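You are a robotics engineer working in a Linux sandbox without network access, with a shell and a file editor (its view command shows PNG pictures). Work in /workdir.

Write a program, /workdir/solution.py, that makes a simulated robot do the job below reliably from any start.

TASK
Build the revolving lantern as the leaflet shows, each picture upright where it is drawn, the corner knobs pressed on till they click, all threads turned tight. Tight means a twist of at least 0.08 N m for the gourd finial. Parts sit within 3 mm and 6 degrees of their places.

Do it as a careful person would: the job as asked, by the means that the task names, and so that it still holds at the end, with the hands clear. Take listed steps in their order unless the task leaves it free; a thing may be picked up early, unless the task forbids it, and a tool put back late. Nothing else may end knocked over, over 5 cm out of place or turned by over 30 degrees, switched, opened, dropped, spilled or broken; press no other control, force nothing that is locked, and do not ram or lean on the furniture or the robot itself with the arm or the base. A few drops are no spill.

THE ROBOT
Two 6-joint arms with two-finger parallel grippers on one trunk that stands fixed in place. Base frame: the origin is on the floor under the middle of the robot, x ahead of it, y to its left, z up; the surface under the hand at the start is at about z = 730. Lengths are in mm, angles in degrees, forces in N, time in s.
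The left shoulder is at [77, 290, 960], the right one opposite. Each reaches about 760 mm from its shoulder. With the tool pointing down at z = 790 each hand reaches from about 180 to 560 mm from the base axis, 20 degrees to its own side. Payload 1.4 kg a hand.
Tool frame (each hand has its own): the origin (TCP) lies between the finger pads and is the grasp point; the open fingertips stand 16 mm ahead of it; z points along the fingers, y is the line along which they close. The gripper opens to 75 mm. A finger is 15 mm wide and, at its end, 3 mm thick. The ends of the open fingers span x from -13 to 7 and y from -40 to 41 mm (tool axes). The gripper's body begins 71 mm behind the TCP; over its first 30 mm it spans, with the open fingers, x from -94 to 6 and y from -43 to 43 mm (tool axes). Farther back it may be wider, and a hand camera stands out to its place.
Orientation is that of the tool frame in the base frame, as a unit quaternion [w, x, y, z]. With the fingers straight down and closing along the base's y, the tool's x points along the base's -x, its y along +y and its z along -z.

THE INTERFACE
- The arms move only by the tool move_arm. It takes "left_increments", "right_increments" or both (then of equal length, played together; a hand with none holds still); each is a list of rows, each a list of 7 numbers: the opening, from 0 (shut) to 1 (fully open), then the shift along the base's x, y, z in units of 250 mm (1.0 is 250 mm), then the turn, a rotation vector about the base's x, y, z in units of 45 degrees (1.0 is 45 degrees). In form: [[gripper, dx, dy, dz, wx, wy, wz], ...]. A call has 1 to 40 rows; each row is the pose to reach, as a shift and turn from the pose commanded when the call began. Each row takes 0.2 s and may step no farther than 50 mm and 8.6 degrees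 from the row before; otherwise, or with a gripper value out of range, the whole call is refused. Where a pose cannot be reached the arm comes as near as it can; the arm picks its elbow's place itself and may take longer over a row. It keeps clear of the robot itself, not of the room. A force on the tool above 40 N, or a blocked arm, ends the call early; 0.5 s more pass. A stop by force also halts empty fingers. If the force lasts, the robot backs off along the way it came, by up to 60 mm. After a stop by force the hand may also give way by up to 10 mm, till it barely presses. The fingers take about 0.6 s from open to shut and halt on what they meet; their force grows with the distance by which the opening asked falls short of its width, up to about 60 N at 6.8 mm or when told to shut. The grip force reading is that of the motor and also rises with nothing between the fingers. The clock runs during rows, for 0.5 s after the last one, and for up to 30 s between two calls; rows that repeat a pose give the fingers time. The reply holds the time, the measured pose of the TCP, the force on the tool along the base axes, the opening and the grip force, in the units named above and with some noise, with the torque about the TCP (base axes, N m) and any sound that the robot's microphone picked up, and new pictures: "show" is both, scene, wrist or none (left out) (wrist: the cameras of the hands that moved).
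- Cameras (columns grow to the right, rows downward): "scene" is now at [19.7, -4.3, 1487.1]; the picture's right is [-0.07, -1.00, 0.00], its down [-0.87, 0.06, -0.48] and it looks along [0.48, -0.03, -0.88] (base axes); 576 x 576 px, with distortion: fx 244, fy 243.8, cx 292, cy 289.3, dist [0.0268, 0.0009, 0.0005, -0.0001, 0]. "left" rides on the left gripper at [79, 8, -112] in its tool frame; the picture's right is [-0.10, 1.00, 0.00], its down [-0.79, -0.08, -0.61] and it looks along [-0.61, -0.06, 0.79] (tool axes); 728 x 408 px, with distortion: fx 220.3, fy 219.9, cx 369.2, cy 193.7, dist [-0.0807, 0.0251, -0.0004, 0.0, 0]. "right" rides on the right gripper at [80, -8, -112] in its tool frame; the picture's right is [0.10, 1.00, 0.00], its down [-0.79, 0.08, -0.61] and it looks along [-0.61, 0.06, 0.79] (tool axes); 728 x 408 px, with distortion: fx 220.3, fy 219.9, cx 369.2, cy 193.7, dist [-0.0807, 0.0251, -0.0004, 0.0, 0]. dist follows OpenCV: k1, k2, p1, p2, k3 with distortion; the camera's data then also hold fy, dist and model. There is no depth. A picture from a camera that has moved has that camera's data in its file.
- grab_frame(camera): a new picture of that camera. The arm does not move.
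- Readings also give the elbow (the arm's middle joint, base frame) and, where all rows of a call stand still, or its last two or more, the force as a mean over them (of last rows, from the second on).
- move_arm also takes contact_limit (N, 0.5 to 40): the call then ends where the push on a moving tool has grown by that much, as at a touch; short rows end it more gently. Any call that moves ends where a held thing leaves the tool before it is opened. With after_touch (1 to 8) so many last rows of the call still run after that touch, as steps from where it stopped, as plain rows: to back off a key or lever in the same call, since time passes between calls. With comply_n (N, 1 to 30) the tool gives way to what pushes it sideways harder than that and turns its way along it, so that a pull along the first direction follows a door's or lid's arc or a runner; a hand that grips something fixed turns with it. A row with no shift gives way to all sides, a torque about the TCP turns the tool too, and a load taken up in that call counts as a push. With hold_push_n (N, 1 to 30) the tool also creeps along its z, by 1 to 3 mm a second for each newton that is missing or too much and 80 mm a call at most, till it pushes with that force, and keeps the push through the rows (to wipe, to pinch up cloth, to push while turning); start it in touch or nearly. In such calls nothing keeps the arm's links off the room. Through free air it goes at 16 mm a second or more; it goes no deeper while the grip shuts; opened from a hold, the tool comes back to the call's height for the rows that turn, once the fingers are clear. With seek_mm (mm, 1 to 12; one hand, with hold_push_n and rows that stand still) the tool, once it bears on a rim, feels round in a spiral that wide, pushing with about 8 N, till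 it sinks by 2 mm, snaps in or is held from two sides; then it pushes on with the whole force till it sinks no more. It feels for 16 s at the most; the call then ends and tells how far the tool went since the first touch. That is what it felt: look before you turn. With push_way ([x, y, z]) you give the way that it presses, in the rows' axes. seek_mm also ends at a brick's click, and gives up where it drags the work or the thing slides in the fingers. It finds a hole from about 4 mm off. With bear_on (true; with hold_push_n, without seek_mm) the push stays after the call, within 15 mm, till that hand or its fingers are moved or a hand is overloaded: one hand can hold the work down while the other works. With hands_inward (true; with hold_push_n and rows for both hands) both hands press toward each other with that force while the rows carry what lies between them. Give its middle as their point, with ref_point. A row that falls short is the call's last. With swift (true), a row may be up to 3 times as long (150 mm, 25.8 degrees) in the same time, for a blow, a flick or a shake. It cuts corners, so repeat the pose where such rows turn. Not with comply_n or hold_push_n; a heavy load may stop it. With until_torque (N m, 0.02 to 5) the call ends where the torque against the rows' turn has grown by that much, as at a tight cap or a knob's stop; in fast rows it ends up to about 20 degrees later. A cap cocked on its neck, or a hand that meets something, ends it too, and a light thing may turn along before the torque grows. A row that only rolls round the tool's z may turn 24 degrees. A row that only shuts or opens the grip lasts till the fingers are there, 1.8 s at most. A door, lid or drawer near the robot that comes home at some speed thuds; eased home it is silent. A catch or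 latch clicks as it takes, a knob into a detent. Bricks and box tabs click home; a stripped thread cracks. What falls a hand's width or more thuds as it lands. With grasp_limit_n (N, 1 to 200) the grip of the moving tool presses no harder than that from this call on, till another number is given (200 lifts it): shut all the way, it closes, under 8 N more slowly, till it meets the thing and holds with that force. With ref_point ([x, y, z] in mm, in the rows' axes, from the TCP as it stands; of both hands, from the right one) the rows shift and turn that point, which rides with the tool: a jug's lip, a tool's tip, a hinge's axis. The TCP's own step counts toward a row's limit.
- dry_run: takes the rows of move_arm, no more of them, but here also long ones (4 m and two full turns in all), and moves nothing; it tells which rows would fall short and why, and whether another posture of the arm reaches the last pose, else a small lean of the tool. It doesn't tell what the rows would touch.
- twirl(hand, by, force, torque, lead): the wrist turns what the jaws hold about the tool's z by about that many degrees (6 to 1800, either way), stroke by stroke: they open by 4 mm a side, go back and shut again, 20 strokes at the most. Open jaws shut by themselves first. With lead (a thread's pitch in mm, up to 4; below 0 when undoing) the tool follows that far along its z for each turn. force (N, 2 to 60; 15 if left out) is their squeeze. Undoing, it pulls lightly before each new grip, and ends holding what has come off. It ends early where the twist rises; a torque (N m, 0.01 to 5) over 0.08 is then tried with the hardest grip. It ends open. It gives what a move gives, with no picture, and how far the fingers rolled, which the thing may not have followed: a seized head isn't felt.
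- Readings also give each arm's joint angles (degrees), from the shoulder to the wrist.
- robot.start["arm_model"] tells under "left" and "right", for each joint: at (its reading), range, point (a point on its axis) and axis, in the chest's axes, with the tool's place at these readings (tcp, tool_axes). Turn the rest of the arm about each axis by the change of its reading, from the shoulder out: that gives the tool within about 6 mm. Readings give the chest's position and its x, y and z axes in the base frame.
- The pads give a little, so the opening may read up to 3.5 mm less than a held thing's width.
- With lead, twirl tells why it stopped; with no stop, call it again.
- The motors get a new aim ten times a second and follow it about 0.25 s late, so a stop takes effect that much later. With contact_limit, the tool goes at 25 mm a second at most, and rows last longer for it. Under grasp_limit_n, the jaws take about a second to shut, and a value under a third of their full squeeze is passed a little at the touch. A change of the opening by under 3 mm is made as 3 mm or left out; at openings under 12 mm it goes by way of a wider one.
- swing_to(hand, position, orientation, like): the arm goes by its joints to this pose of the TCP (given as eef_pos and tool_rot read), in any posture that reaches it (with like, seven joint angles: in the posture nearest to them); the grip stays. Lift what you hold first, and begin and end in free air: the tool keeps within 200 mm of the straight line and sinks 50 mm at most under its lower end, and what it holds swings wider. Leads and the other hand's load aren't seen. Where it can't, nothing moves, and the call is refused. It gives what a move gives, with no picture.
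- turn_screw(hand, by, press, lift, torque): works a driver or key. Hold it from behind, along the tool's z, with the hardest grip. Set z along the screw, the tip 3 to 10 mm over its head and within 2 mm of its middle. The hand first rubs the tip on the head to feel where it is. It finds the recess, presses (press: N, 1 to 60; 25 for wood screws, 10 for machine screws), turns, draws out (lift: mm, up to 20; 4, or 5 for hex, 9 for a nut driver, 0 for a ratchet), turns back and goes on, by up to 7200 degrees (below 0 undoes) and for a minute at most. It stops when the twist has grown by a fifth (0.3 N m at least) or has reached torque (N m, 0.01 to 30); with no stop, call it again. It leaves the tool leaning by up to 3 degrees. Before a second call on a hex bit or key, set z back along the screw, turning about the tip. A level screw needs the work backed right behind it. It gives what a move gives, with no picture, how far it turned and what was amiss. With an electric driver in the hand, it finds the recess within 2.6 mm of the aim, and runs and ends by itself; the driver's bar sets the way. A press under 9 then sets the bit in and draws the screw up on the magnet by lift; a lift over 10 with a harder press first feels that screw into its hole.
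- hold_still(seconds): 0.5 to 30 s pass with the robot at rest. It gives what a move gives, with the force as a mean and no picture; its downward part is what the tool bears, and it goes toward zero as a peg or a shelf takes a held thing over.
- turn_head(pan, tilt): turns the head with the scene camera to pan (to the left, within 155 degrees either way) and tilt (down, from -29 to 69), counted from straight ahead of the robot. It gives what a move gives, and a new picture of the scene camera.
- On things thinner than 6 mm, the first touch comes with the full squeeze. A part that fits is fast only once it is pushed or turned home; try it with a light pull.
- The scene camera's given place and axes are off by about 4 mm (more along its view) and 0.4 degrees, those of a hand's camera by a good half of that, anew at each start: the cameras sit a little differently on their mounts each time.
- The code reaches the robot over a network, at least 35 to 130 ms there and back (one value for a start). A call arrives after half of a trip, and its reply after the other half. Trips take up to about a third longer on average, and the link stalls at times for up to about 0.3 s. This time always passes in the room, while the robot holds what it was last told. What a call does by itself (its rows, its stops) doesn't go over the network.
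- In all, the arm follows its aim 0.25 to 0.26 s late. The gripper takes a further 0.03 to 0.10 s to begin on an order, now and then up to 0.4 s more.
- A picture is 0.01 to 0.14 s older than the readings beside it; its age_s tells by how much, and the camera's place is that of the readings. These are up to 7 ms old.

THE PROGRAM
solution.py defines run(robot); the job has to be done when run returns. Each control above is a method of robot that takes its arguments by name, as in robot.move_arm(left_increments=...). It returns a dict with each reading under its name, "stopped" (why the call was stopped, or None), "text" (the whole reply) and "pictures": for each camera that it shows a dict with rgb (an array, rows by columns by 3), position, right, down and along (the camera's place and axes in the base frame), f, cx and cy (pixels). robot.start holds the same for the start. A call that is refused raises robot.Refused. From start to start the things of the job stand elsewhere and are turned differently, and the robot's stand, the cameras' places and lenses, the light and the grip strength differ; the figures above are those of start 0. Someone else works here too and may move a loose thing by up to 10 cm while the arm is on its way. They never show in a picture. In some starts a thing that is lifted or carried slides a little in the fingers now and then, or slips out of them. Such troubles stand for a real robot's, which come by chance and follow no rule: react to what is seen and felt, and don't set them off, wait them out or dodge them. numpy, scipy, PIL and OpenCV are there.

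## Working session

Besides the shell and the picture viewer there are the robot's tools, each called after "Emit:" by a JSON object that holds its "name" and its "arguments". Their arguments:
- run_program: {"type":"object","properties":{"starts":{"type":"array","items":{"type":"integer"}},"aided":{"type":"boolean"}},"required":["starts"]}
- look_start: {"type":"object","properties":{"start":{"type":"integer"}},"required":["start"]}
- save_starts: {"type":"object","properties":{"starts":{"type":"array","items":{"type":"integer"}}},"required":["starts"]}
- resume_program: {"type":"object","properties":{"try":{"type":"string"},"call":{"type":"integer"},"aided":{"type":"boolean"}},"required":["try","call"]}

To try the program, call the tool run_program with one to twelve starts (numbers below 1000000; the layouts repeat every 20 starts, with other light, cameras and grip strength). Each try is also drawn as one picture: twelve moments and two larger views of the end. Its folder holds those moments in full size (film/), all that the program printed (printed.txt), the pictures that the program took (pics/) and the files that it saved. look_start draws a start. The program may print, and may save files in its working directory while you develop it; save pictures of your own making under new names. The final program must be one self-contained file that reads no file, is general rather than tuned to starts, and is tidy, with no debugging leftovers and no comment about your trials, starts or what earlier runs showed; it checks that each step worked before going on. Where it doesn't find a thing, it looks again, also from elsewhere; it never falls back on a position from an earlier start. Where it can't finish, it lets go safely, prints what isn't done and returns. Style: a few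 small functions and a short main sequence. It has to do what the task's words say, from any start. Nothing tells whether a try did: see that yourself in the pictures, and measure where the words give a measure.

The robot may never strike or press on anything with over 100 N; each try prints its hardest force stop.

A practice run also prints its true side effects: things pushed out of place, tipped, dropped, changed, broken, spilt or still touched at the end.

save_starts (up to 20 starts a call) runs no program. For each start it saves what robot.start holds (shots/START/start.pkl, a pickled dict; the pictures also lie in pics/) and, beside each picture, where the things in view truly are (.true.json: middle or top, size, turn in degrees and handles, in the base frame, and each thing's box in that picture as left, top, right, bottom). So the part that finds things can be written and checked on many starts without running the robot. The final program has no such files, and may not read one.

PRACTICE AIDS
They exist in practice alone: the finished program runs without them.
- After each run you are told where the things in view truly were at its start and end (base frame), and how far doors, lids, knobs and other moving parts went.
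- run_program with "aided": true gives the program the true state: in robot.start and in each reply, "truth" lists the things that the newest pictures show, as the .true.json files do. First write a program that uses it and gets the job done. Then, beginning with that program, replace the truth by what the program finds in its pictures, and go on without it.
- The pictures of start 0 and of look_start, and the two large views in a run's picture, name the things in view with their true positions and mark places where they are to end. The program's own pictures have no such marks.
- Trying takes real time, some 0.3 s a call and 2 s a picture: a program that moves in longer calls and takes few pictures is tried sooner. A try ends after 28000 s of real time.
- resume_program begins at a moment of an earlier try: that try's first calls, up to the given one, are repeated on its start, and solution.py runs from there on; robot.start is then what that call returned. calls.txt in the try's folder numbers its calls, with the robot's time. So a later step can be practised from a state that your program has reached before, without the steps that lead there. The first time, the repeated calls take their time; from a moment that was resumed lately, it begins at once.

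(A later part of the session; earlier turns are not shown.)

```bash
cd /workdir/dev; grep "stoop\|lower\|=====" ../runs/036_start5/log.txt | awk -F'[[|]' '$2>=280 && $2<435' | sed 's/  */ /g' | cut -c1-130; python3 cmp.py 036 6,9,5 candle | cut -c1-150 | awk 'NR<12 || $1!=6' 
```

```text
[280|558] ===== post
[289|578] stoop [-1.64 6.97 -1.33 -5.04 -1.56 -1.53] [ 0.01 -0.76 0.35 0.01 -0.14 -0.18]
[291|582] stoop [-1.31 6.88 -1.77 -4.91 -1.22 -1.37] [ 0.12 -0.6 0.46 -0.57 0.01 -0.07]
[300|606] stoop [-1.01 3.83 -1. -0.9 -2.67 -1.6 ] [-0.34 1.02 -1.13 -0.15 -0.27 -0.36]
[300|606] lower [ 0. 0. 17.] lag [-5.41 1.14 2.84] [0.36 0.27 0.06] [-9.0, 5.6, -0.9]
[303|612] stoop [-1.22 1.2 4.4 -4.6 -3.14 -1.63] [-0.15 0.91 0.13 -0.58 -0.34 -0.16]
[303|612] lower [ 0. 0. 17.] lag [ 4.11 -1.16 6.37] [-0.08 -0.45 0.14] [-0.9, 0.0, 2.0]
[306|617] stoop [-1.23 1.55 3.76 -4.33 -3.15 -1.62] [-0.13 1.59 -1.83 0.59 -0.25 -0.25]
[306|617] lower [ 0. 0. 17.] lag [-1.29 1.15 -0.86] [-0.06 -0.24 0.19] [-2.6, 1.1, 0.6]
[309|623] stoop [-1.23 1.82 3.24 -4.09 -3.15 -1.62] [-0.2 1.34 -0.28 -0.65 -0.46 -0.34]
[309|623] lower [0. 0. 6.] lag [ 0.71 -0.42 4.59] [ 0.03 -0.37 0.28] [0.1, -0.7, 3.6]
[312|628] stoop [-1.19 1.5 3.87 -4.66 -2.89 -1.09] [-0.16 1.43 -1.26 0.18 -0.33 -0.21]
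[312|628] lower [0. 0. 6.] lag [-0.09 0.15 0.99] [-0.01 -0.32 0.17] [0.0, -1.6, 1.1]
[313|630] lower [ 0. 0. -1.] lag [-0.29 -0.43 1.53] [-0.04 -0.21 0.11] [-1.3, 0.1, 1.6]
[314|632] lower [ 0. 0. -3.] lag [-0.32 -0.24 2.89] [-0.01 -0.19 0.12] [-1.2, 0.8, 1.1]
[322|643] ===== post
[327|655] stoop [-1.25 3.12 1.68 -5.36 -2.58 -1.46] [-0.1 0.04 1.12 -0.82 0.21 -0.04]
[329|659] stoop [-1.15 3.28 1.43 -5.73 -2.44 -1.41] [-0.05 0.51 1.18 -0.48 0.03 -0.38]
[330|663] stoop [-1.16 3.37 1.35 -5.74 -2.45 -1.42] [ 0.11 0.29 1.31 -0.5 0.28 -0.15]
[339|687] stoop [-1.19 2.15 2.51 -3.57 -2.52 -1.5 ] [-0.05 1.81 -0.46 0.07 -0.13 -0.05]
[339|687] lower [ 0. 0. 17.] lag [ 2.1 -2.79 13.17] [-1.1 -0.9 0.04] [-0.8, 1.2, 2.1]
[342|693] stoop [-1.2 2.27 2.34 -3.51 -2.52 -1.51] [-0.13 1.47 -0.31 -0.03 0.05 -0.01]
[342|693] lower [ 0. 0. 17.] lag [-1.2 -0.83 6.95] [-0.95 -0.61 -0.13] [0.4, -1.2, 1.4]
[345|699] stoop [-1.13 1.14 4.45 -5.17 -2.38 -1.48] [-0.05 1.47 0.18 -0.46 -0.19 0.04]
[345|699] lower [ 0. 0. 17.] lag [1.72 0.34 5.04] [-0.87 -0.85 -0.02] [-0.8, -0.4, 0.7]
[348|706] stoop [-1.13 1.49 3.86 -4.94 -2.38 -1.48] [-0.11 1.79 0.31 -0.78 -0.22 0.02]
[348|706] lower [0. 0. 6.] lag [ 0.25 -0.52 4.2 ] [-0.97 -0.93 -0.06] [-1.5, 0.6, 2.9]
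[351|712] stoop [-1.13 1.52 3.82 -4.94 -2.39 -1.48] [-0.01 1.77 0.68 -1.29 0.09 -0.42]
[351|712] lower [0. 0. 6.] lag [-1.54 0.02 5.52] [-1. -0.43 0.35] [2.7, -4.3, 7.9]
[354|718] stoop [-1.15 1.82 3.42 -4.79 -2.46 -1.4 ] [-0.07 1.51 0.18 -0.53 -0.17 -0.24]
[354|718] lower [ 0.07 -0.8 6. ] lag [0.44 0.02 1.23] [-0.85 -0.7 0.21] [-0.3, -0.2, 2.0]
[355|720] lower [ 0.07 -0.8 -1. ] lag [ 0.07 -0.25 1.6 ] [-1.14 -0.72 -0.11] [-1.0, 0.3, 2.0]
[356|722] lower [ 0.07 -0.8 -3. ] lag [-0.7 -0.05 2.2 ] [-1.08 -0.55 0.08] [-2.1, 2.3, 3.5]
[364|734] ===== post
[369|747] stoop [-0.97 2.45 1.84 -4.74 -2.46 -1.27] [-0.05 0.32 2.09 -0.98 0.33 0.08]
[371|751] stoop [-0.92 2.61 1.58 -5.11 -2.37 -1.24] [ 0.11 0.71 1.48 -0.77 0.37 0.19]
[372|755] stoop [-0.92 2.69 1.46 -5.07 -2.37 -1.25] [ 0.04 0.66 1.38 -0.53 0.2 -0.21]
[373|758] stoop [-0.93 2.75 1.36 -5.04 -2.37 -1.25] [ 0.05 0.43 1.82 -0.91 0.12 -0.23]
[382|778] stoop [-1.25 2.01 2.62 -4. -2.59 -1.59] [ 0.06 0.74 0.81 -0.58 0.23 -0.1 ]
[382|778] lower [ 0. 0. 17.] lag [ 2.75 -3.11 9.93] [-0.8 -0.62 0.08] [-2.2, 0.3, 1.8]
[385|784] stoop [-1.24 2.21 2.28 -3.76 -2.44 -1.09] [ 0.08 0.41 0.49 -0.36 0.43 0.15]
[385|784] lower [ 0. 0. 17.] lag [-1.19 0.11 1.68] [-0.61 -0.17 -0.19] [-1.5, 0.4, 2.5]
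[388|790] stoop [-1.29 1.2 4.16 -5.32 -2.53 -1.11] [ 0.13 0.62 1.41 -1.16 0.23 0.25]
[388|790] lower [0. 0. 6.] lag [2.14 0.1 6.23] [-0.62 -0.55 -0.17] [-3.2, 0.9, 3.4]
[391|796] stoop [-1.29 1.21 4.16 -5.33 -2.53 -1.11] [ 0.06 0.32 1.83 -1.2 0.14 0.15]
[391|796] lower [0. 0. 6.] lag [ 2.22 -1.22 5.84] [-0.65 -0.67 -0.13] [-0.2, 0.1, 3.8]
[394|802] stoop [-1.29 1.23 4.13 -5.32 -2.53 -1.11] [-0.03 0.23 1.19 -0.82 -0.01 -0.07]
[394|802] lower [ 0.07 -0.8 6. ] lag [-0.73 0.38 2.03] [-0.39 -0.47 0.03] [-0.2, -0.1, 1.6]
[395|804] lower [ 0.07 -0.8 -1. ] lag [-0.83 0.42 3.55] [-0.41 -0.58 -0.09] [0.1, -1.3, 2.3]
[403|815] ===== post
[408|826] stoop [-1.06 2.2 2.16 -6.35 -2.94 -1.86] [-0.17 0.62 0.56 -0.23 -0.02 -0.27]
[410|831] stoop [-1. 2.7 1.07 -5.73 -2.92 -1.83] [-0.22 0.19 1.43 -0.65 -0.15 -0.23]
[411|834] stoop [-0.98 2.18 2.22 -6.84 -2.83 -1.85] [-0.2 0.54 1.52 -0.47 -0.08 -0.26]
[412|838] stoop [-0.98 2.3 2.02 -6.77 -2.83 -1.85] [-0.11 0.32 2.01 -1.02 0.01 -0.37]
[421|861] stoop [-1.16 2.45 2.95 -5.31 -1.97 -1.12] [-0.01 0.04 0.19 -0.16 -0.23 0.07]
[421|861] lower [ 0. 0. 17.] lag [1.15 0.33 1.23] [ 0.11 -0.21 0.01] [-0.7, -0.6, 2.0]
[424|869] stoop [-1.16 2.68 2.67 -5.29 -1.98 -1.11] [ 0.02 0.38 -0.33 0.15 0.08 0.04]
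[424|869] lower [0. 0. 6.] lag [-1.29 -0.12 0.05] [-0.18 -0.06 -0.04] [-0.7, -1.4, 2.0]
[425|871] lower [ 0. 0. -1.] lag [-0.83 -0.05 3.02] [-0.24 -0.17 0.14] [-0.8, 1.1, 5.7]
[426|873] lower [ 0. 0. -3.] lag [-0.98 -0.54 4.89] [-0.21 -0.18 -0.15] [-1.3, 1.6, 6.0]
[434|886] ===== moon panel
6 77 candle hover est [ 1.5 -1.7 19.4] true [ 3. -2. 16.] tilt 2 err [-1.5  0.3  3.4] rl.34 rl.71 ri.97
6 80 candle END est [ 0.8 -0.3  1.5] true [0. 0. 0.] tilt 2 err [ 0.8 -0.3  1.5] rl.77 rl.82 ri.94
6 103 candle hover est [ 2.   0.6 18.3] true [ 2.  1. 15.] tilt 1 err [-0.  -0.4  3.3] rl.98 ri.76 li.99 rl.00 rl.00
6 106 candle END est [ 0.5 -1.1 12.7] true [ 1. -1.  9.] tilt 2 err [-0.5 -0.1  3.7] rl.00 ri.73 li.88 rl.00 rl.00
6 109 candle END est [-1.1 -0.2  9.6] true [-1. -1.  7.] tilt 8 err [-0.1  0.8  2.6] rl.94 ri.72 li.96 rl.00 rl.00
6 112 candle END est [-0.5 -1.2 10.7] true [ 0. -3.  7.] tilt 9 err [-0.5  1.8  3.7] rl.98 ri.74 li.97 rl.00 rl.00
6 115 candle END est [-0.  -0.1  9.1] true [ 0. -2.  4.] tilt 13 err [-0.   1.9  5.1] rl.84 ri.72 li.98 rl.00 rl.00
6 118 candle END est [-0.4 -0.1 10.7] true [ 0. -3.  4.] tilt 13 err [-0.4  2.9  6.7] rl.81 ri.69 li.97 rl.00 rl.00
6 121 candle END est [ 0.5 -0.4 10.7] true [ 1. -3.  4.] tilt 14 err [-0.5  2.6  6.7] rl.80 rl.90 ri.71 li.97 rl.00 rl.00
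6 125 candle END est [-0.8 -2.1  6. ] true [-1. -1.  0.] tilt 0 err [ 0.2 -1.1  6. ] rl.51 rl.93 ri.69 li.91 rl.00 rl.00
6 129 candle END est [-0.9 -0.5  9.1] true [-1. -4.  7.] tilt 8 err [0.1 3.5 2.1] rl.40 rl.79 ri.69 li.94 rl.00 rl.00
9 107 candle hover est [ 1.9 -0.8 17.4] true [ 3. -1. 16.] tilt 2 err [-1.1  0.2  1.4] rl.83 ri.95
9 111 candle END est [ 0.1 -0.8  1. ] true [ 1. -1.  0.] tilt 1 err [-0.9  0.2  1. ] rl.86 ri.93
9 134 candle hover est [ 0.5 -1.1 -3.1] true [ 1. -1.  0.] tilt 0 err [-0.5 -0.1 -3.1] rl.89 ri.89 li.77 rl.00 rl.63
9 139 candle END est [-0.2  1.8 -3.1] true [ 1. -1.  0.] tilt 0 err [-1.2  2.8 -3.1] rl.23 rl.84 ri.81 li.75 rl.00 rl.56
5 142 candle hover est [ 1.1 -1.7 17.2] true [ 1. -2. 17.] tilt 1 err [0.1 0.3 0.2] rl.84 ri.94
5 146 candle END est [1.  0.4 0.2] true [1. 0. 0.] tilt 1 err [0.  0.4 0.2] rl.87 ri.93
5 170 candle hover est [-0.1 -1.1 19.6] true [-1. -2. 18.] tilt 1 err [0.9 0.9 1.6] rl.86 ri.81 li.83 rl.35 rl.46
5 173 candle END est [-2.3 -1.4  8.9] true [-1. -1.  8.] tilt 6 err [-1.3 -0.4  0.9] rl.74 rl.86 ri.78 li.77 rl.00 rl.00
5 176 candle END est [-3.4 -1.7 12.7] true [-1. -1.  5.] tilt 9 err [-2.4 -0.7  7.7] rl.32 rl.92 ri.85 li.87 rl.71 rl.00
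5 179 candle END est [-5.2 -4.3 12.2] true [-3. -3.  9.] tilt 6 err [-2.2 -1.3  3.2] rl.57 rl.76 ri.90 li.91 rl.90
5 184 candle END est [-0.1 -0.3  0.7] true [1. 0. 0.] tilt 0 err [-1.1 -0.3  0.7] rl.79 rl.84 ri.78 li.89 rl.81
```

```bash
cd /workdir/dev; ls; wc -l src/*; cat build.sh; cat resume.sh; cat devhook.py; cat xtruth.py
```

```text
build.sh
calib.pkl
calib1.0.pkl
calib1.6.pkl
calib2.2.pkl
cam.py
cat.py
cmp.py
devhook.py
fake.py
fits.pkl
fits.py
jobs.py
kin.py
lg.sh
lib0.py
meas.py
mont.py
mv.py
plot.py
reach.py
resume.sh
sm.sh
src
src_old1
src_old2
src_old3
st.py
state.sh
t1.py
t10.py
t11.py
t12.py
t13.py
t14.py
t15.py
t16.py
t17.py
t18.py
t19.py
t2.py
t20.py
t21.py
t22.py
t23.py
t24.py
t25.py
t26.py
t27.py
t28.py
t29.py
t3.py
t30.py
t31.py
t32.py
t33.py
t34.py
t4.py
t5.py
t6.py
t7.py
t8.py
t9.py
tr.py
viz.py
x1.py
x10.py
x11.py
x12.py
x2.py
x3.py
x4.py
x5.py
x6.py
x7.py
x8.py
x9.py
xlib.py
xsurvey.py
xtruth.py
  111 src/a_geom.py
  299 src/b_see.py
   47 src/c_parts.py
  331 src/d_arm.py
  112 src/e_hand.py
  124 src/f_bench.py
  264 src/g_steps.py
  145 src/h_main.py
 1433 total
#!/bin/bash
# build.sh parts-glob "main.py ..." [watchdog seconds]
cd /workdir/dev; { cat src/$1*.py; [ -n "$2" ] && cat $2; echo; echo "WATCH = ${3:-900}"; cat devhook.py; } > ../solution.py; python3 -m py_compile ../solution.py
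#!/bin/bash
# resume.sh RUN_startS CALL COUNT "extra.py ..." : builds a solution that does COUNT steps from a saved state
cd /workdir/dev; python3 - "$@" <<'P' > /tmp/xresume.py
import sys,base64,zlib
print(f"\nSTATE = {base64.b64encode(zlib.compress(open(f'/workdir/runs/{sys.argv[1]}/state{sys.argv[2]}.pkl','rb').read()))!r}")
print(f"""def run(robot):
    bench, steps = _restore(robot)
    for _ in range(min({sys.argv[3]}, len(steps))):
        install(bench, steps); steps.pop(0)
    bench.park()
""")
P
./build.sh '[a-h]' "/tmp/xresume.py $4" 2400


# ================= development hooks =================
import os as _os, threading as _th, pickle as _pk, traceback as _tb, time as _time
np.set_printoptions(precision=2, suppress=True, linewidth=220)
_LOG = open('log.txt', 'w')
_N = [0, 0.]
def log(*a):
    print(f'[{_N[0]}|{_N[1]:.0f}]', *a, file=_LOG, flush=True)
def _bark():
    log('WATCHDOG'); _os._exit(3)
_t = _th.Timer(WATCH, _bark); _t.daemon = True; _t.start()
_find = find; _FITS = []; _FF = open('fits.pkl', 'wb')
def _name(shape):
    return next((n for n, v in globals().items() if v is shape), None) or next((f'FINGERS[{i}]' for i in (0, 1) if FINGERS[i] is shape), shape)
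def find(picture, shape, place, spread, covers=(), **k):
    out = _find(picture, shape, place, spread, covers, **k)
    f0 = place(np.zeros(len(spread))); J = np.array([np.r_[(c := inv(f0) @ place(s))[:3, 3], turn_of(c)] for s in .1 * np.eye(len(spread))]) / .1
    nm = _name(shape)
    _FITS.append(dict(call=_N[0], eye=picture.eye, shape=nm if isinstance(nm, str) else 'LANTERN' if len(shape.solids) > 5 else 'PART', solids=[(p.corners, t and t.__name__) for p, t in shape.solids], marks=[(l, t.__name__) for l, t in shape.marks], prior=f0, post=place(out[0]), spread=J.T @ spread @ J, cov=J.T @ out[1] @ J, share=out[2],
                      covers=[(_name(c) if isinstance(_name(c), str) else [p.corners for p in c.pieces], f) for c, f in covers]))
    _pk.dump(_FITS[-1], _FF); _FF.flush()
    return out
_TRUTH = []
class _Robot:
    def __init__(s, r): s._r = r; s.start = r.start; s.Refused = r.Refused
    def __getattr__(s, n):
        f = getattr(s._r, n)
        def call(*a, **k):
            r = f(*a, **k); _N[0] += 1; _N[1] = r.get('t', _N[1])
            if r.get('truth') and r.get('pictures'): _TRUTH.append((_N[0], _N[1], r['truth'])); _pk.dump(_TRUTH, open('truth.pkl', 'wb'))
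            extra = [l for l in r.get('text', '').split('\n') if l and not any(l.startswith(p) for p in ('t:', 'left_', 'right_', 'chest', 'head pan', 'left joints', 'right joints')) and n != 'grab_frame']
            if n == 'dry_run' and 'short' not in r['text']: extra = []
            if extra: log('   TEXT', n, ' | '.join(extra)[:400])
            return r
        return call
_install = install
def install(bench, steps):
    keep = lambda o, skip: {k: v for k, v in vars(o).items() if k not in skip}
    _pk.dump(dict(call=_N[0], left=len(steps), arms=[keep(a, ('robot', 'load', 'reply')) for a in bench.arms], cast=bench.cast, busy=bench.busy and bench.arms.index(bench.busy),
                  loose=[(p.kind.name, p.frame) for p in bench.loose], first=globals().get('_FIRST'), bare=bench.lantern is BASE,
                  solids=[(p.corners, t and t.__name__) for p, t in bench.lantern.solids], marks=[(l, t.__name__) for l, t in bench.lantern.marks]), open(f'state{_N[0]}.pkl', 'wb'))
    _install(bench, steps)
def _restore(robot):
    import base64, zlib
    st = _pk.loads(zlib.decompress(base64.b64decode(STATE))); bench = object.__new__(Bench); bench.robot, bench.cast, bench.arms = robot, st['cast'], []; _N[0] = st['call']
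    for d in st['arms']:
        a = object.__new__(Arm); vars(a).update(d); a.robot, a.load, a.reply = robot, [], robot.start; bench.arms.append(a)
    bench.lookout = None; bench.busy = None if st['busy'] is None else bench.arms[st['busy']]; bench.loose = [Part(KINDS[n], f) for n, f in st['loose']]
    bench.lantern = BASE if st['bare'] else Shape([(Piece(c), t and globals()[t]) for c, t in st['solids']], [(l, globals()[t]) for l, t in st['marks']])
    if st['first'] and '_FIRST' in globals(): _FIRST.extend(st['first'])
    return bench, list(STEPS[-st['left']:])
_run = run
def run(robot):
    t0 = _time.time()
    try:
        _run(_Robot(robot))
    except Exception:
        log(_tb.format_exc()); print(_tb.format_exc().split(chr(10))[-2][-90:])
    log('real', _time.time() - t0, 'cpu', _time.process_time())


NAMES = {'tin candle': 'candle', 'lantern spindle': 'spindle', 'paper shadow drum': 'drum', 'foil vane wheel': 'wheel', 'bamboo post': 'post',
         'lantern roof': 'roof', 'corner knob': 'knob', 'gourd finial': 'finial', 'red star panel': 'star panel', 'yellow carp panel': 'carp panel',
         'blue moon panel': 'moon panel', 'green lotus panel': 'lotus panel'}
def identify(pictures, bench, names):
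    _pk.dump([(p.rgb.round().clip(0, 255).astype('u1'), p.focal, p.middle, p.dist, p.eye) for p in pictures], open(f'survey{_N[0]}.pkl', 'wb'))
    seen, rng = [], np.random.default_rng(1)
    _pk.dump((_TRUTH[-len(pictures):], names, bench.arms[1].site()), open(f'survey{_N[0]}.true.pkl', 'wb'))
    for call, t, truth in _TRUTH[::-1][:len(pictures)]:
        for t in truth:
            if t['name'] in NAMES and norm(t['centre'][:2] - bench.arms[1].site()[:2, 3]) > 100 and not any(n == t['name'] and norm(np.subtract(c, t['centre'])) < 15 for n, c, _ in seen):
                seen.append((t['name'], t['centre'], at(*(t['centre'][:2] + rng.normal(0, 3, 2)), t['foot_top_z'][0], t['yaw'] + rng.normal(0, 3))))
    parts = [Part(KINDS[NAMES[n]], f) for n, c, f in seen]
    log('identified', len(parts), 'of', len(names), 'missing', [n for n in set(names) if sum(p.kind.name == n for p in parts) < names.count(n)])
    if not _FIRST:
        _FIRST.extend([('knob', at(0, -58) @ p.frame) for p in parts if p.kind.name == 'post'] + [('finial', at(0, -63) @ p.frame) for p in parts if p.kind.name == 'spindle'])
    for name in ('knob', 'finial'):
        for n, f in sorted(_FIRST, key=lambda e: -e[1][0, 3]):
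            if n == name and sum(p.kind.name == name for p in parts) < names.count(name) and not any(p.kind.name == name and norm(p.frame[:2, 3] - f[:2, 3]) < 25 for p in parts):
                parts.append(Part(KINDS[name], f))
    return parts
_FIRST = []
```

```bash
cd /workdir/dev; cat src/a_geom.py src/b_see.py
```

```text
import contextlib
import dataclasses
import functools
import itertools

import cv2
import numpy as np
from scipy.linalg import block_diag
from scipy.spatial import ConvexHull
from scipy.spatial.transform import Rotation


# ---------------------------------------------------------------- poses (4 x 4, mm and degrees)

def pose(place=(0, 0, 0), turn=(0, 0, 0)):
    """A pose from a position and a rotation vector."""
    out = np.eye(4)
    out[:3, :3] = cv2.Rodrigues(np.radians(np.array(turn, float)))[0]
    out[:3, 3] = place
    return out


def at(x=0., y=0., z=0., yaw=0.):
    return pose((x, y, z), (0, 0, yaw))


def inv(frame):
    out = np.eye(4)
    out[:3, :3] = frame[:3, :3].T
    out[:3, 3] = -frame[:3, 3] @ frame[:3, :3]
    return out


def carry(frame, points):
    return np.asarray(points, float) @ frame[:3, :3].T + frame[:3, 3]


def turn_of(frame):
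    return Rotation.from_matrix(frame[:3, :3]).as_rotvec(degrees=True)


def yaw_of(frame):
    return np.degrees(np.arctan2(frame[1, 0], frame[0, 0]))


def wrap(angle, period=360):
    return (angle + period / 2) % period - period / 2


def norm(vectors):
    return np.linalg.norm(vectors, axis=-1)


def unit(vectors):
    return vectors / (norm(vectors)[..., None] + 1e-12)


# ---------------------------------------------------------------- solids

class Piece:
    """A convex solid."""

    def __init__(self, corners):
        self.corners = np.array(corners, float)
        hull = ConvexHull(self.corners)
        self.planes, self.faces = np.unique(hull.equations.round(6), axis=0), self.corners[hull.simplices]

    def outline(self, eye):
        """The closed chain of corners that bounds the solid as seen from eye."""
        rays = self.corners - eye
        ahead = unit(unit(rays).mean(0))
        across = unit(np.cross(ahead, (.36, .48, .8)))
        flat = rays @ np.c_[across, np.cross(ahead, across)] / np.maximum(rays @ ahead, 1e-3)[:, None]
        return self.corners[cv2.convexHull(flat.astype('f4'), returnPoints=False, clockwise=True)[:, 0]]

    def blocks(self, eye, points, reach):
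        """Whether the sight lines to the points, taken reach times as long, pass through it."""
        start = self.planes[:, :3] @ eye + self.planes[:, 3]
        slope = (points - eye) @ self.planes[:, :3].T
        slope[np.abs(slope) < 1e-9] = 1e-9
        cross = -start / slope
        enter = np.where(slope < 0, cross, 0).max(1)
        return enter < np.where(slope > 0, cross, reach).min(1).clip(max=reach)

    def cloud(self, spacing=9.):
        """Points spread over its surface."""
        count = int(np.ptp(self.corners, axis=0).max() / spacing * 1.5) + 1
        shares = np.array([(a, b, count - a - b) for a in range(count + 1) for b in range(count + 1 - a)]) / count
        points = (shares @ self.faces).reshape(-1, 3)
        return points[np.unique((points / spacing * 1.5).round(), axis=0, return_index=True)[1]]

    def gap(self, points):
        return (points @ self.planes[:, :3].T + self.planes[:, 3]).max(-1)


def ring(radius, z, x=0., y=0., count=32):
    angle = np.arange(count) * 2 * np.pi / count
    return np.c_[x + radius * np.cos(angle), y + radius * np.sin(angle), np.full(count, z)]


def oblong(half_x, half_y, z, x=0., y=0.):
    return np.array([(x + a * half_x, y + b * half_y, z) for a, b in ((1, 1), (-1, 1), (-1, -1), (1, -1))], float)


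def turned(*profile, count=32):
    """A solid of revolution from (radius, z) pairs."""
    return Piece(np.vstack([ring(radius, z, count=count) for radius, z in profile]))


def block(half_x, half_y, low, high, x=0., y=0.):
    return Piece(np.vstack([oblong(half_x, half_y, z, x, y) for z in (low, high)]))


# ---------------------------------------------------------------- pictures

def soft(value, low, high):
    return np.clip((value - low) / (high - low), 0, 1)


def red(rgb):
    r, g, b = np.moveaxis(rgb, -1, 0)
    return soft((r + b - 2 * g) / (r + g + b + 60), .01, .14) * soft((r - g) / (r + g + 40), .02, .12)


def lacquer(rgb):
    """Red paint in the light, against other colours and against the dark of a hole or a side."""
    return red(rgb) * soft(rgb[..., 0], 25, 130)


def yellow(rgb):
    r, g, b = np.moveaxis(rgb, -1, 0)
    return soft((np.minimum(r, g) - b) / (g + b + 30), .02, .18)


def gold(rgb):
    r, g, b = np.moveaxis(rgb, -1, 0)
    return soft((np.minimum(r, g) - b) / (g + b + 30), .1, .5)


def wood(rgb):
    r, g, b = np.moveaxis(rgb, -1, 0)
    return yellow(rgb) * (1 - soft((np.minimum(r, g) - b) / (g + b + 30), .36, .52))


def green(rgb):
    r, g, b = np.moveaxis(rgb, -1, 0)
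    return soft((g - np.maximum(r, b)) / (g + r + 30), -.02, .16)


def blue(rgb):
    r, g, b = np.moveaxis(rgb, -1, 0)
    return soft((b - r) / (b + r + 30), .05, .3)


def bright(rgb):
    return np.log(rgb.sum(-1) + 30)


def look_up(image, pixels):
    grid = np.clip(pixels, -9, 2000).astype('f4').reshape(len(pixels), -1, 2)
    found = cv2.remap(image, grid, None, cv2.INTER_LINEAR, borderMode=cv2.BORDER_REPLICATE)
    return found.reshape(pixels.shape[:-1] + image.shape[2:])


def colour_cast(data):
    """A camera's colour cast, from the dark greys in a picture, which are mostly the robot's own."""
    pixels = np.asarray(data['rgb'], 'f4')[::2, ::2].reshape(-1, 3) + .5
    pixels = pixels[(pixels[:, 1] > 20) & (pixels[:, 1] < 80)]
    hues, middle = np.log(pixels / pixels[:, 1:2]), np.zeros(3, 'f4')
    for width in (.25, .15, .1, .08, .06):
        middle = np.median(hues[np.abs(hues - middle).max(1) < width], 0)
    return np.exp(middle) / np.float32((1, 1, .98))


class Picture:
    """One picture with its lens; points are given in the camera's frame."""

    def __init__(self, data, cast=1):
        self.rgb, self.levels = np.asarray(data['rgb'], 'f4') / cast, {}
        self.focal = np.array([data['f'], data.get('fy', data['f'])])
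        self.middle = np.array([data['cx'], data['cy']])
        self.dist = np.array(data.get('dist', np.zeros(5)), float)
        self.size = np.array(self.rgb.shape[1::-1])
        self.free = np.ones(self.rgb.shape[:2], 'f4')
        self.eye = pose(data['position'])
        self.eye[:3, :3] = Rotation.from_matrix(np.c_[data['right'], data['down'], data['along']]).as_matrix()

    def pixels(self, points):
        flat = points[..., :2] / np.maximum(points[..., 2:], 1.)
        x, y = np.moveaxis(flat, -1, 0)
        r2 = x * x + y * y
        k1, k2, p1, p2, _ = self.dist
        skew = np.stack([2 * p1 * x * y + p2 * (r2 + 2 * x * x), p1 * (r2 + 2 * y * y) + 2 * p2 * x * y], -1)
        return (flat * (1 + k1 * r2 + k2 * r2 * r2)[..., None] + skew) * self.focal + self.middle

    def rays(self, pixels):
        lens = np.array([[self.focal[0], 0, self.middle[0]], [0, self.focal[1], self.middle[1]], [0, 0, 1]])
        flat = cv2.undistortPointsIter(np.array(pixels, float).reshape(-1, 1, 2), lens, self.dist, None, None,
                                       (cv2.TERM_CRITERIA_COUNT, 30, 0))[:, 0]
        return np.c_[flat, np.ones(len(flat))]

    def shows(self, pixels, margin=3):
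        return ((pixels > margin) & (pixels < self.size - 1 - margin)).all(-1)

    def colours(self, pixels):
        return look_up(self.rgb, pixels)

    def level(self, pixels, tint, blur):
        if (tint, blur) not in self.levels:
            self.levels[tint, blur] = cv2.GaussianBlur(tint(self.rgb).astype('f4'), (0, 0), blur)
        return look_up(self.levels[tint, blur], pixels)

    def claim(self, shape, frame):
        """Marks the pixels of a thing that has been found, so that they count for no other."""
        for piece in shape.pieces:
            outline = cv2.convexHull(self.pixels(carry(inv(self.eye) @ frame, piece.corners)).round().astype('i4'))
            cv2.fillConvexPoly(self.free, outline, 0.)

    def edges(self, pixels, outward, tint, width):
        """How far outward each pixel's edge lies, where the tint falls off, and how clear it is."""
        steps = np.arange(-width - 1.5, width + 1.6, .5)
        level = tint(self.colours(pixels[:, None] + outward[:, None] * steps[:, None]))
        fall = level[:, :-6] + level[:, 1:-5] + level[:, 2:-4] - level[:, 4:-2] - level[:, 5:-1] - level[:, 6:]
        best = (fall * (1 - .3 * (steps[3:-3] / width) ** 2)).argmax(1)
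        shift, clear = steps[3:-3][best], fall[np.arange(len(best)), best] / 3
        near = np.arange(-2, 2.1, .5)
        for _ in range(2):
            rgb = self.colours(pixels[:, None] + outward[:, None] * (shift[:, None] + near)[..., None])
            contrast = rgb[:, 0] - rgb[:, -1]
            share = ((rgb - rgb[:, -1:]) * contrast[:, None]).sum(-1) / (contrast ** 2).sum(-1).clip(1)[:, None]
            shift = shift + np.clip(share.clip(0, 1).sum(1) * .5 - 2.25, -.75, .75)
        return shift, soft(clear, .1, .4) * soft(norm(contrast), 8, 30)


class Shape:
    """A body of convex pieces, and flat marks on it: loops with the tint inside if counterclockwise from above.

    Both are given with the tint that sets them off, or pieces with None if their outline is not to be looked for.
    """

    def __init__(self, solids, marks=()):
        self.solids, self.marks = list(solids), list(marks)
        self.pieces = [piece for piece, _ in solids]

    def __add__(self, other):
        return Shape(self.solids + other.solids, self.marks + other.marks)

    def moved(self, frame, traced=True):
        return Shape([(Piece(carry(frame, piece.corners)), tint if traced else None) for piece, tint in self.solids],
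                     [(carry(frame, loop), tint) for loop, tint in self.marks if traced])

    def cloud(self):
        return np.vstack([piece.cloud() for piece in self.pieces])

    def samples(self, picture, frame, covers=(), spacing=3.):
        """Visible points on its edges, their directions and tints; frame and covers are in the camera's frame."""
        eye = inv(frame)[:3, 3]
        loops = [(piece.outline(eye), tint, piece) for piece, tint in self.solids if tint]
        loops += [(loop, tint, None) for loop, tint in self.marks
                  if abs(unit(np.cross(loop[1] - loop[0], loop[2] - loop[1])) @ unit(loop.mean(0) - eye)) > .2]
        points, ways, tints = [np.zeros((0, 3))], [np.zeros((0, 3))], []
        for loop, tint, own in loops:
            sides = np.roll(loop, -1, 0) - loop
            sight = loop + sides / 2 - eye
            length = norm(np.cross(sides, unit(sight))) / norm(sight) * picture.focal[0]
            ends = np.r_[0, np.cumsum(length)]
            count = int(np.clip(ends[-1] / spacing, 10, 240))
            along = (np.arange(count) + .5) * ends[-1] / count
            side = np.searchsorted(ends, along) - 1
            point = loop[side] + sides[side] * ((along - ends[side]) / length[side])[:, None]
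            way = unit(sides[side])
            outside = point + unit(np.cross(point - eye, way)) * .004 * norm(point - eye)[:, None]
            seen = np.ones(count, bool)
            for piece in self.pieces:
                if piece is not own:
                    seen &= ~(piece.blocks(eye, outside, 9.) if own else piece.blocks(eye, point, .995))
            points.append(point[seen])
            ways.append(way[seen])
            tints += [tint] * seen.sum()
        points, ways, tints = np.vstack(points), np.vstack(ways), np.array(tints, object)
        ahead = carry(frame, points)
        seen = picture.shows(picture.pixels(ahead)) & (ahead[:, 2] > 10)
        seen &= ~hidden(ahead, covers)
        return points[seen], ways[seen], tints[seen]


def hidden(points, covers, margin=.008):
    """Which points (camera frame) lie behind, or within an angle of, the covers: (shape, frame) pairs."""
    out = np.zeros(len(points), bool)
    nudges = margin * np.array([(1, 0, 0), (-1, 0, 0), (0, 1, 0), (0, -1, 0)])
    spread = (points + nudges[:, None] * points[:, 2:]).reshape(-1, 3)
    for shape, frame in covers:
        back = inv(frame)
        local = carry(back, spread)
        for piece in shape.pieces:
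            out |= piece.blocks(back[:3, 3], local, .995).reshape(4, -1).any(0)
    return out


def normals(picture, frame, points, ways):
    pixels = picture.pixels(carry(frame, points))
    way = unit(picture.pixels(carry(frame, points + .1 * ways)) - pixels)
    return pixels, np.c_[-way[:, 1], way[:, 0]]


def rarity(outward):
    """Weights under which edges of a rare direction, such as a rod's ends, are not outvoted by the others."""
    weights = ((outward @ outward.T) ** 8).sum(1) ** -.6
    return weights / weights.sum()


def fit(picture, shape, place, spread, start, covers=(), widths=(4, 3, 2, 1.5)):
    """Fits unknowns of covariance spread so that the shape's edges meet those in the picture.

    place(unknowns) is the shape's frame in the camera's. Blur may shift all edges of a tint a little in or out.
    Returns the unknowns, their covariance and the share of the edges that was found.
    """
    points, ways, tints = shape.samples(picture, place(start), covers)
    if len(points) < 8:
        return start, spread, 0.
    count, kinds = len(start), list(dict.fromkeys(tints))
    swell = np.array([tints == tint for tint in kinds], float).T
    prior = block_diag(np.linalg.inv(spread), np.eye(len(kinds)) / .25 ** 2)
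    x = np.r_[start, np.zeros(len(kinds))]
    for width in widths:
        pixels, outward = normals(picture, place(x[:count]), points, ways)
        shift, weight = np.zeros(len(pixels)), np.zeros(len(pixels))
        for tint in kinds:
            these = tints == tint
            shift[these], weight[these] = picture.edges(pixels[these], outward[these], tint, width)
        shift -= swell @ x[count:]
        nudged = np.array([picture.pixels(carry(place(x[:count] + step), points)) for step in .01 * np.eye(count)])
        slopes = np.c_[((nudged - pixels) * outward).sum(-1).T / .01, swell]
        step = np.zeros(len(x))
        for scale in np.geomspace(width / 2, width / 5, 4):
            trust = weight / (1 + ((shift - slopes @ step) / scale) ** 2) / max(scale, .6) ** 2
            information = prior + slopes.T @ (slopes * trust[:, None])
            step = np.linalg.solve(information, slopes.T @ (trust * shift) - prior @ x)
        x = x + step
    share = rarity(outward) @ ((np.abs(shift - slopes @ step) < .8) & (weight > .25))
    return x[:count], np.linalg.inv(information)[:count, :count], share


def search(picture, shape, frames, covers=(), reach=2.5):
    """How well the shape matches the picture in each of many frames near to the first."""
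    points, ways, tints = shape.samples(picture, frames[0], covers, spacing=6.)
    if not len(points):
        return np.zeros(len(frames))
    turns, places = frames[:, :3, :3].transpose(0, 2, 1), frames[:, None, :3, 3]
    pixels = picture.pixels(points @ turns + places)
    way = unit(picture.pixels((points + .1 * ways) @ turns + places) - pixels)
    outward = np.stack([-way[..., 1], way[..., 0]], -1) * reach
    score, weights = np.zeros(len(frames)), rarity(outward[0] / reach)
    for tint in set(tints):
        these = tints == tint
        inner, outer = (picture.level(pixels[:, these] + side * outward[:, these], tint, reach / 2) for side in (-1, 1))
        counts = picture.shows(pixels[:, these]) * look_up(picture.free, pixels[:, these] - outward[:, these])
        score += ((inner - outer).clip(-.3, .6) * counts) @ weights[these]
    return score


def poses(twists):
    """Many poses at once, from rows of a shift and a rotation vector."""
    out = np.tile(np.eye(4), (len(twists), 1, 1))
    out[:, :3, :3], out[:, :3, 3] = Rotation.from_rotvec(twists[:, 3:], degrees=True).as_matrix(), twists[:, :3]
    return out


def find(picture, shape, place, spread, covers=()):
    """Like fit, for one shape, but first tries many values of the unknowns."""
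    frame = place(np.zeros(len(spread)))
    nudged = [inv(frame) @ place(step) for step in .1 * np.eye(len(spread))]
    slopes = np.array([np.r_[change[:3, 3], turn_of(change)] for change in nudged]) / .1
    draws = np.random.default_rng(0).normal(size=(1500, len(spread))) @ np.linalg.cholesky(spread).T
    draws[0], best = 0, np.zeros(len(spread))
    for scale, reach in ((1.2, 3.), (.3, 2.)):
        trials = best + scale * draws
        best = trials[search(picture, shape, frame @ poses(trials @ slopes), covers, reach).argmax()]
    found = fit(picture, shape, place, spread, best, covers)
    for scale in (.1, .2, .3, .45, .6):
        if found[2] < .88:
            trials = found[0] + scale * draws[1:]
            start = trials[search(picture, shape, frame @ poses(trials @ slopes), covers, 1.2).argmax()]
            again = fit(picture, shape, place, spread, start, covers, (2.5, 2, 1.5, 1.5))
            found = again if again[2] > found[2] + .04 else found
    return found


def hunt(picture, shape, tint, period, spots, count):
    """Tries an upright shape on the spots where its tint shows. Returns the best distinct scores and frames."""
    back, step = inv(picture.eye), min(period, 15)
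    pixels = picture.pixels(carry(back, spots + shape.cloud.mean(0)))
    spots = spots[picture.shows(pixels) & (picture.level(pixels, tint, 3.) > .15)]
    tiles, scores, frames, found = spots[:, :2] // 120, [np.zeros(0)], [np.zeros((0, 4, 4))], []
    for tile in np.unique(tiles, axis=0):
        near = spots[(tiles == tile).all(1)]
        near = near[norm(near - near.mean(0)).argsort()]
        for yaw in np.arange(0, period, step / 2 if period > 90 else step):
            frames.append(poses(np.c_[near, np.tile((0, 0, yaw), (len(near), 1))]))
            scores.append(search(picture, shape, back @ frames[-1], reach=2.))
    scores, frames = np.hstack(scores), np.vstack(frames)
    nudges = poses(np.random.default_rng(0).uniform(-1, 1, (400, 6)) * (5, 5, 0, 0, 0, 7))
    while len(scores) and len(found) < count:
        trials = frames[scores.argmax()] @ nudges
        fine = search(picture, shape, back @ trials, reach=1.2)
        found.append((fine.max(), trials[fine.argmax()]))
        apart = norm(frames[:, :2, 3] - found[-1][1][:2, 3]) > 25
        scores, frames = scores[apart], frames[apart]
    return sorted(found, key=lambda entry: -entry[0])
```

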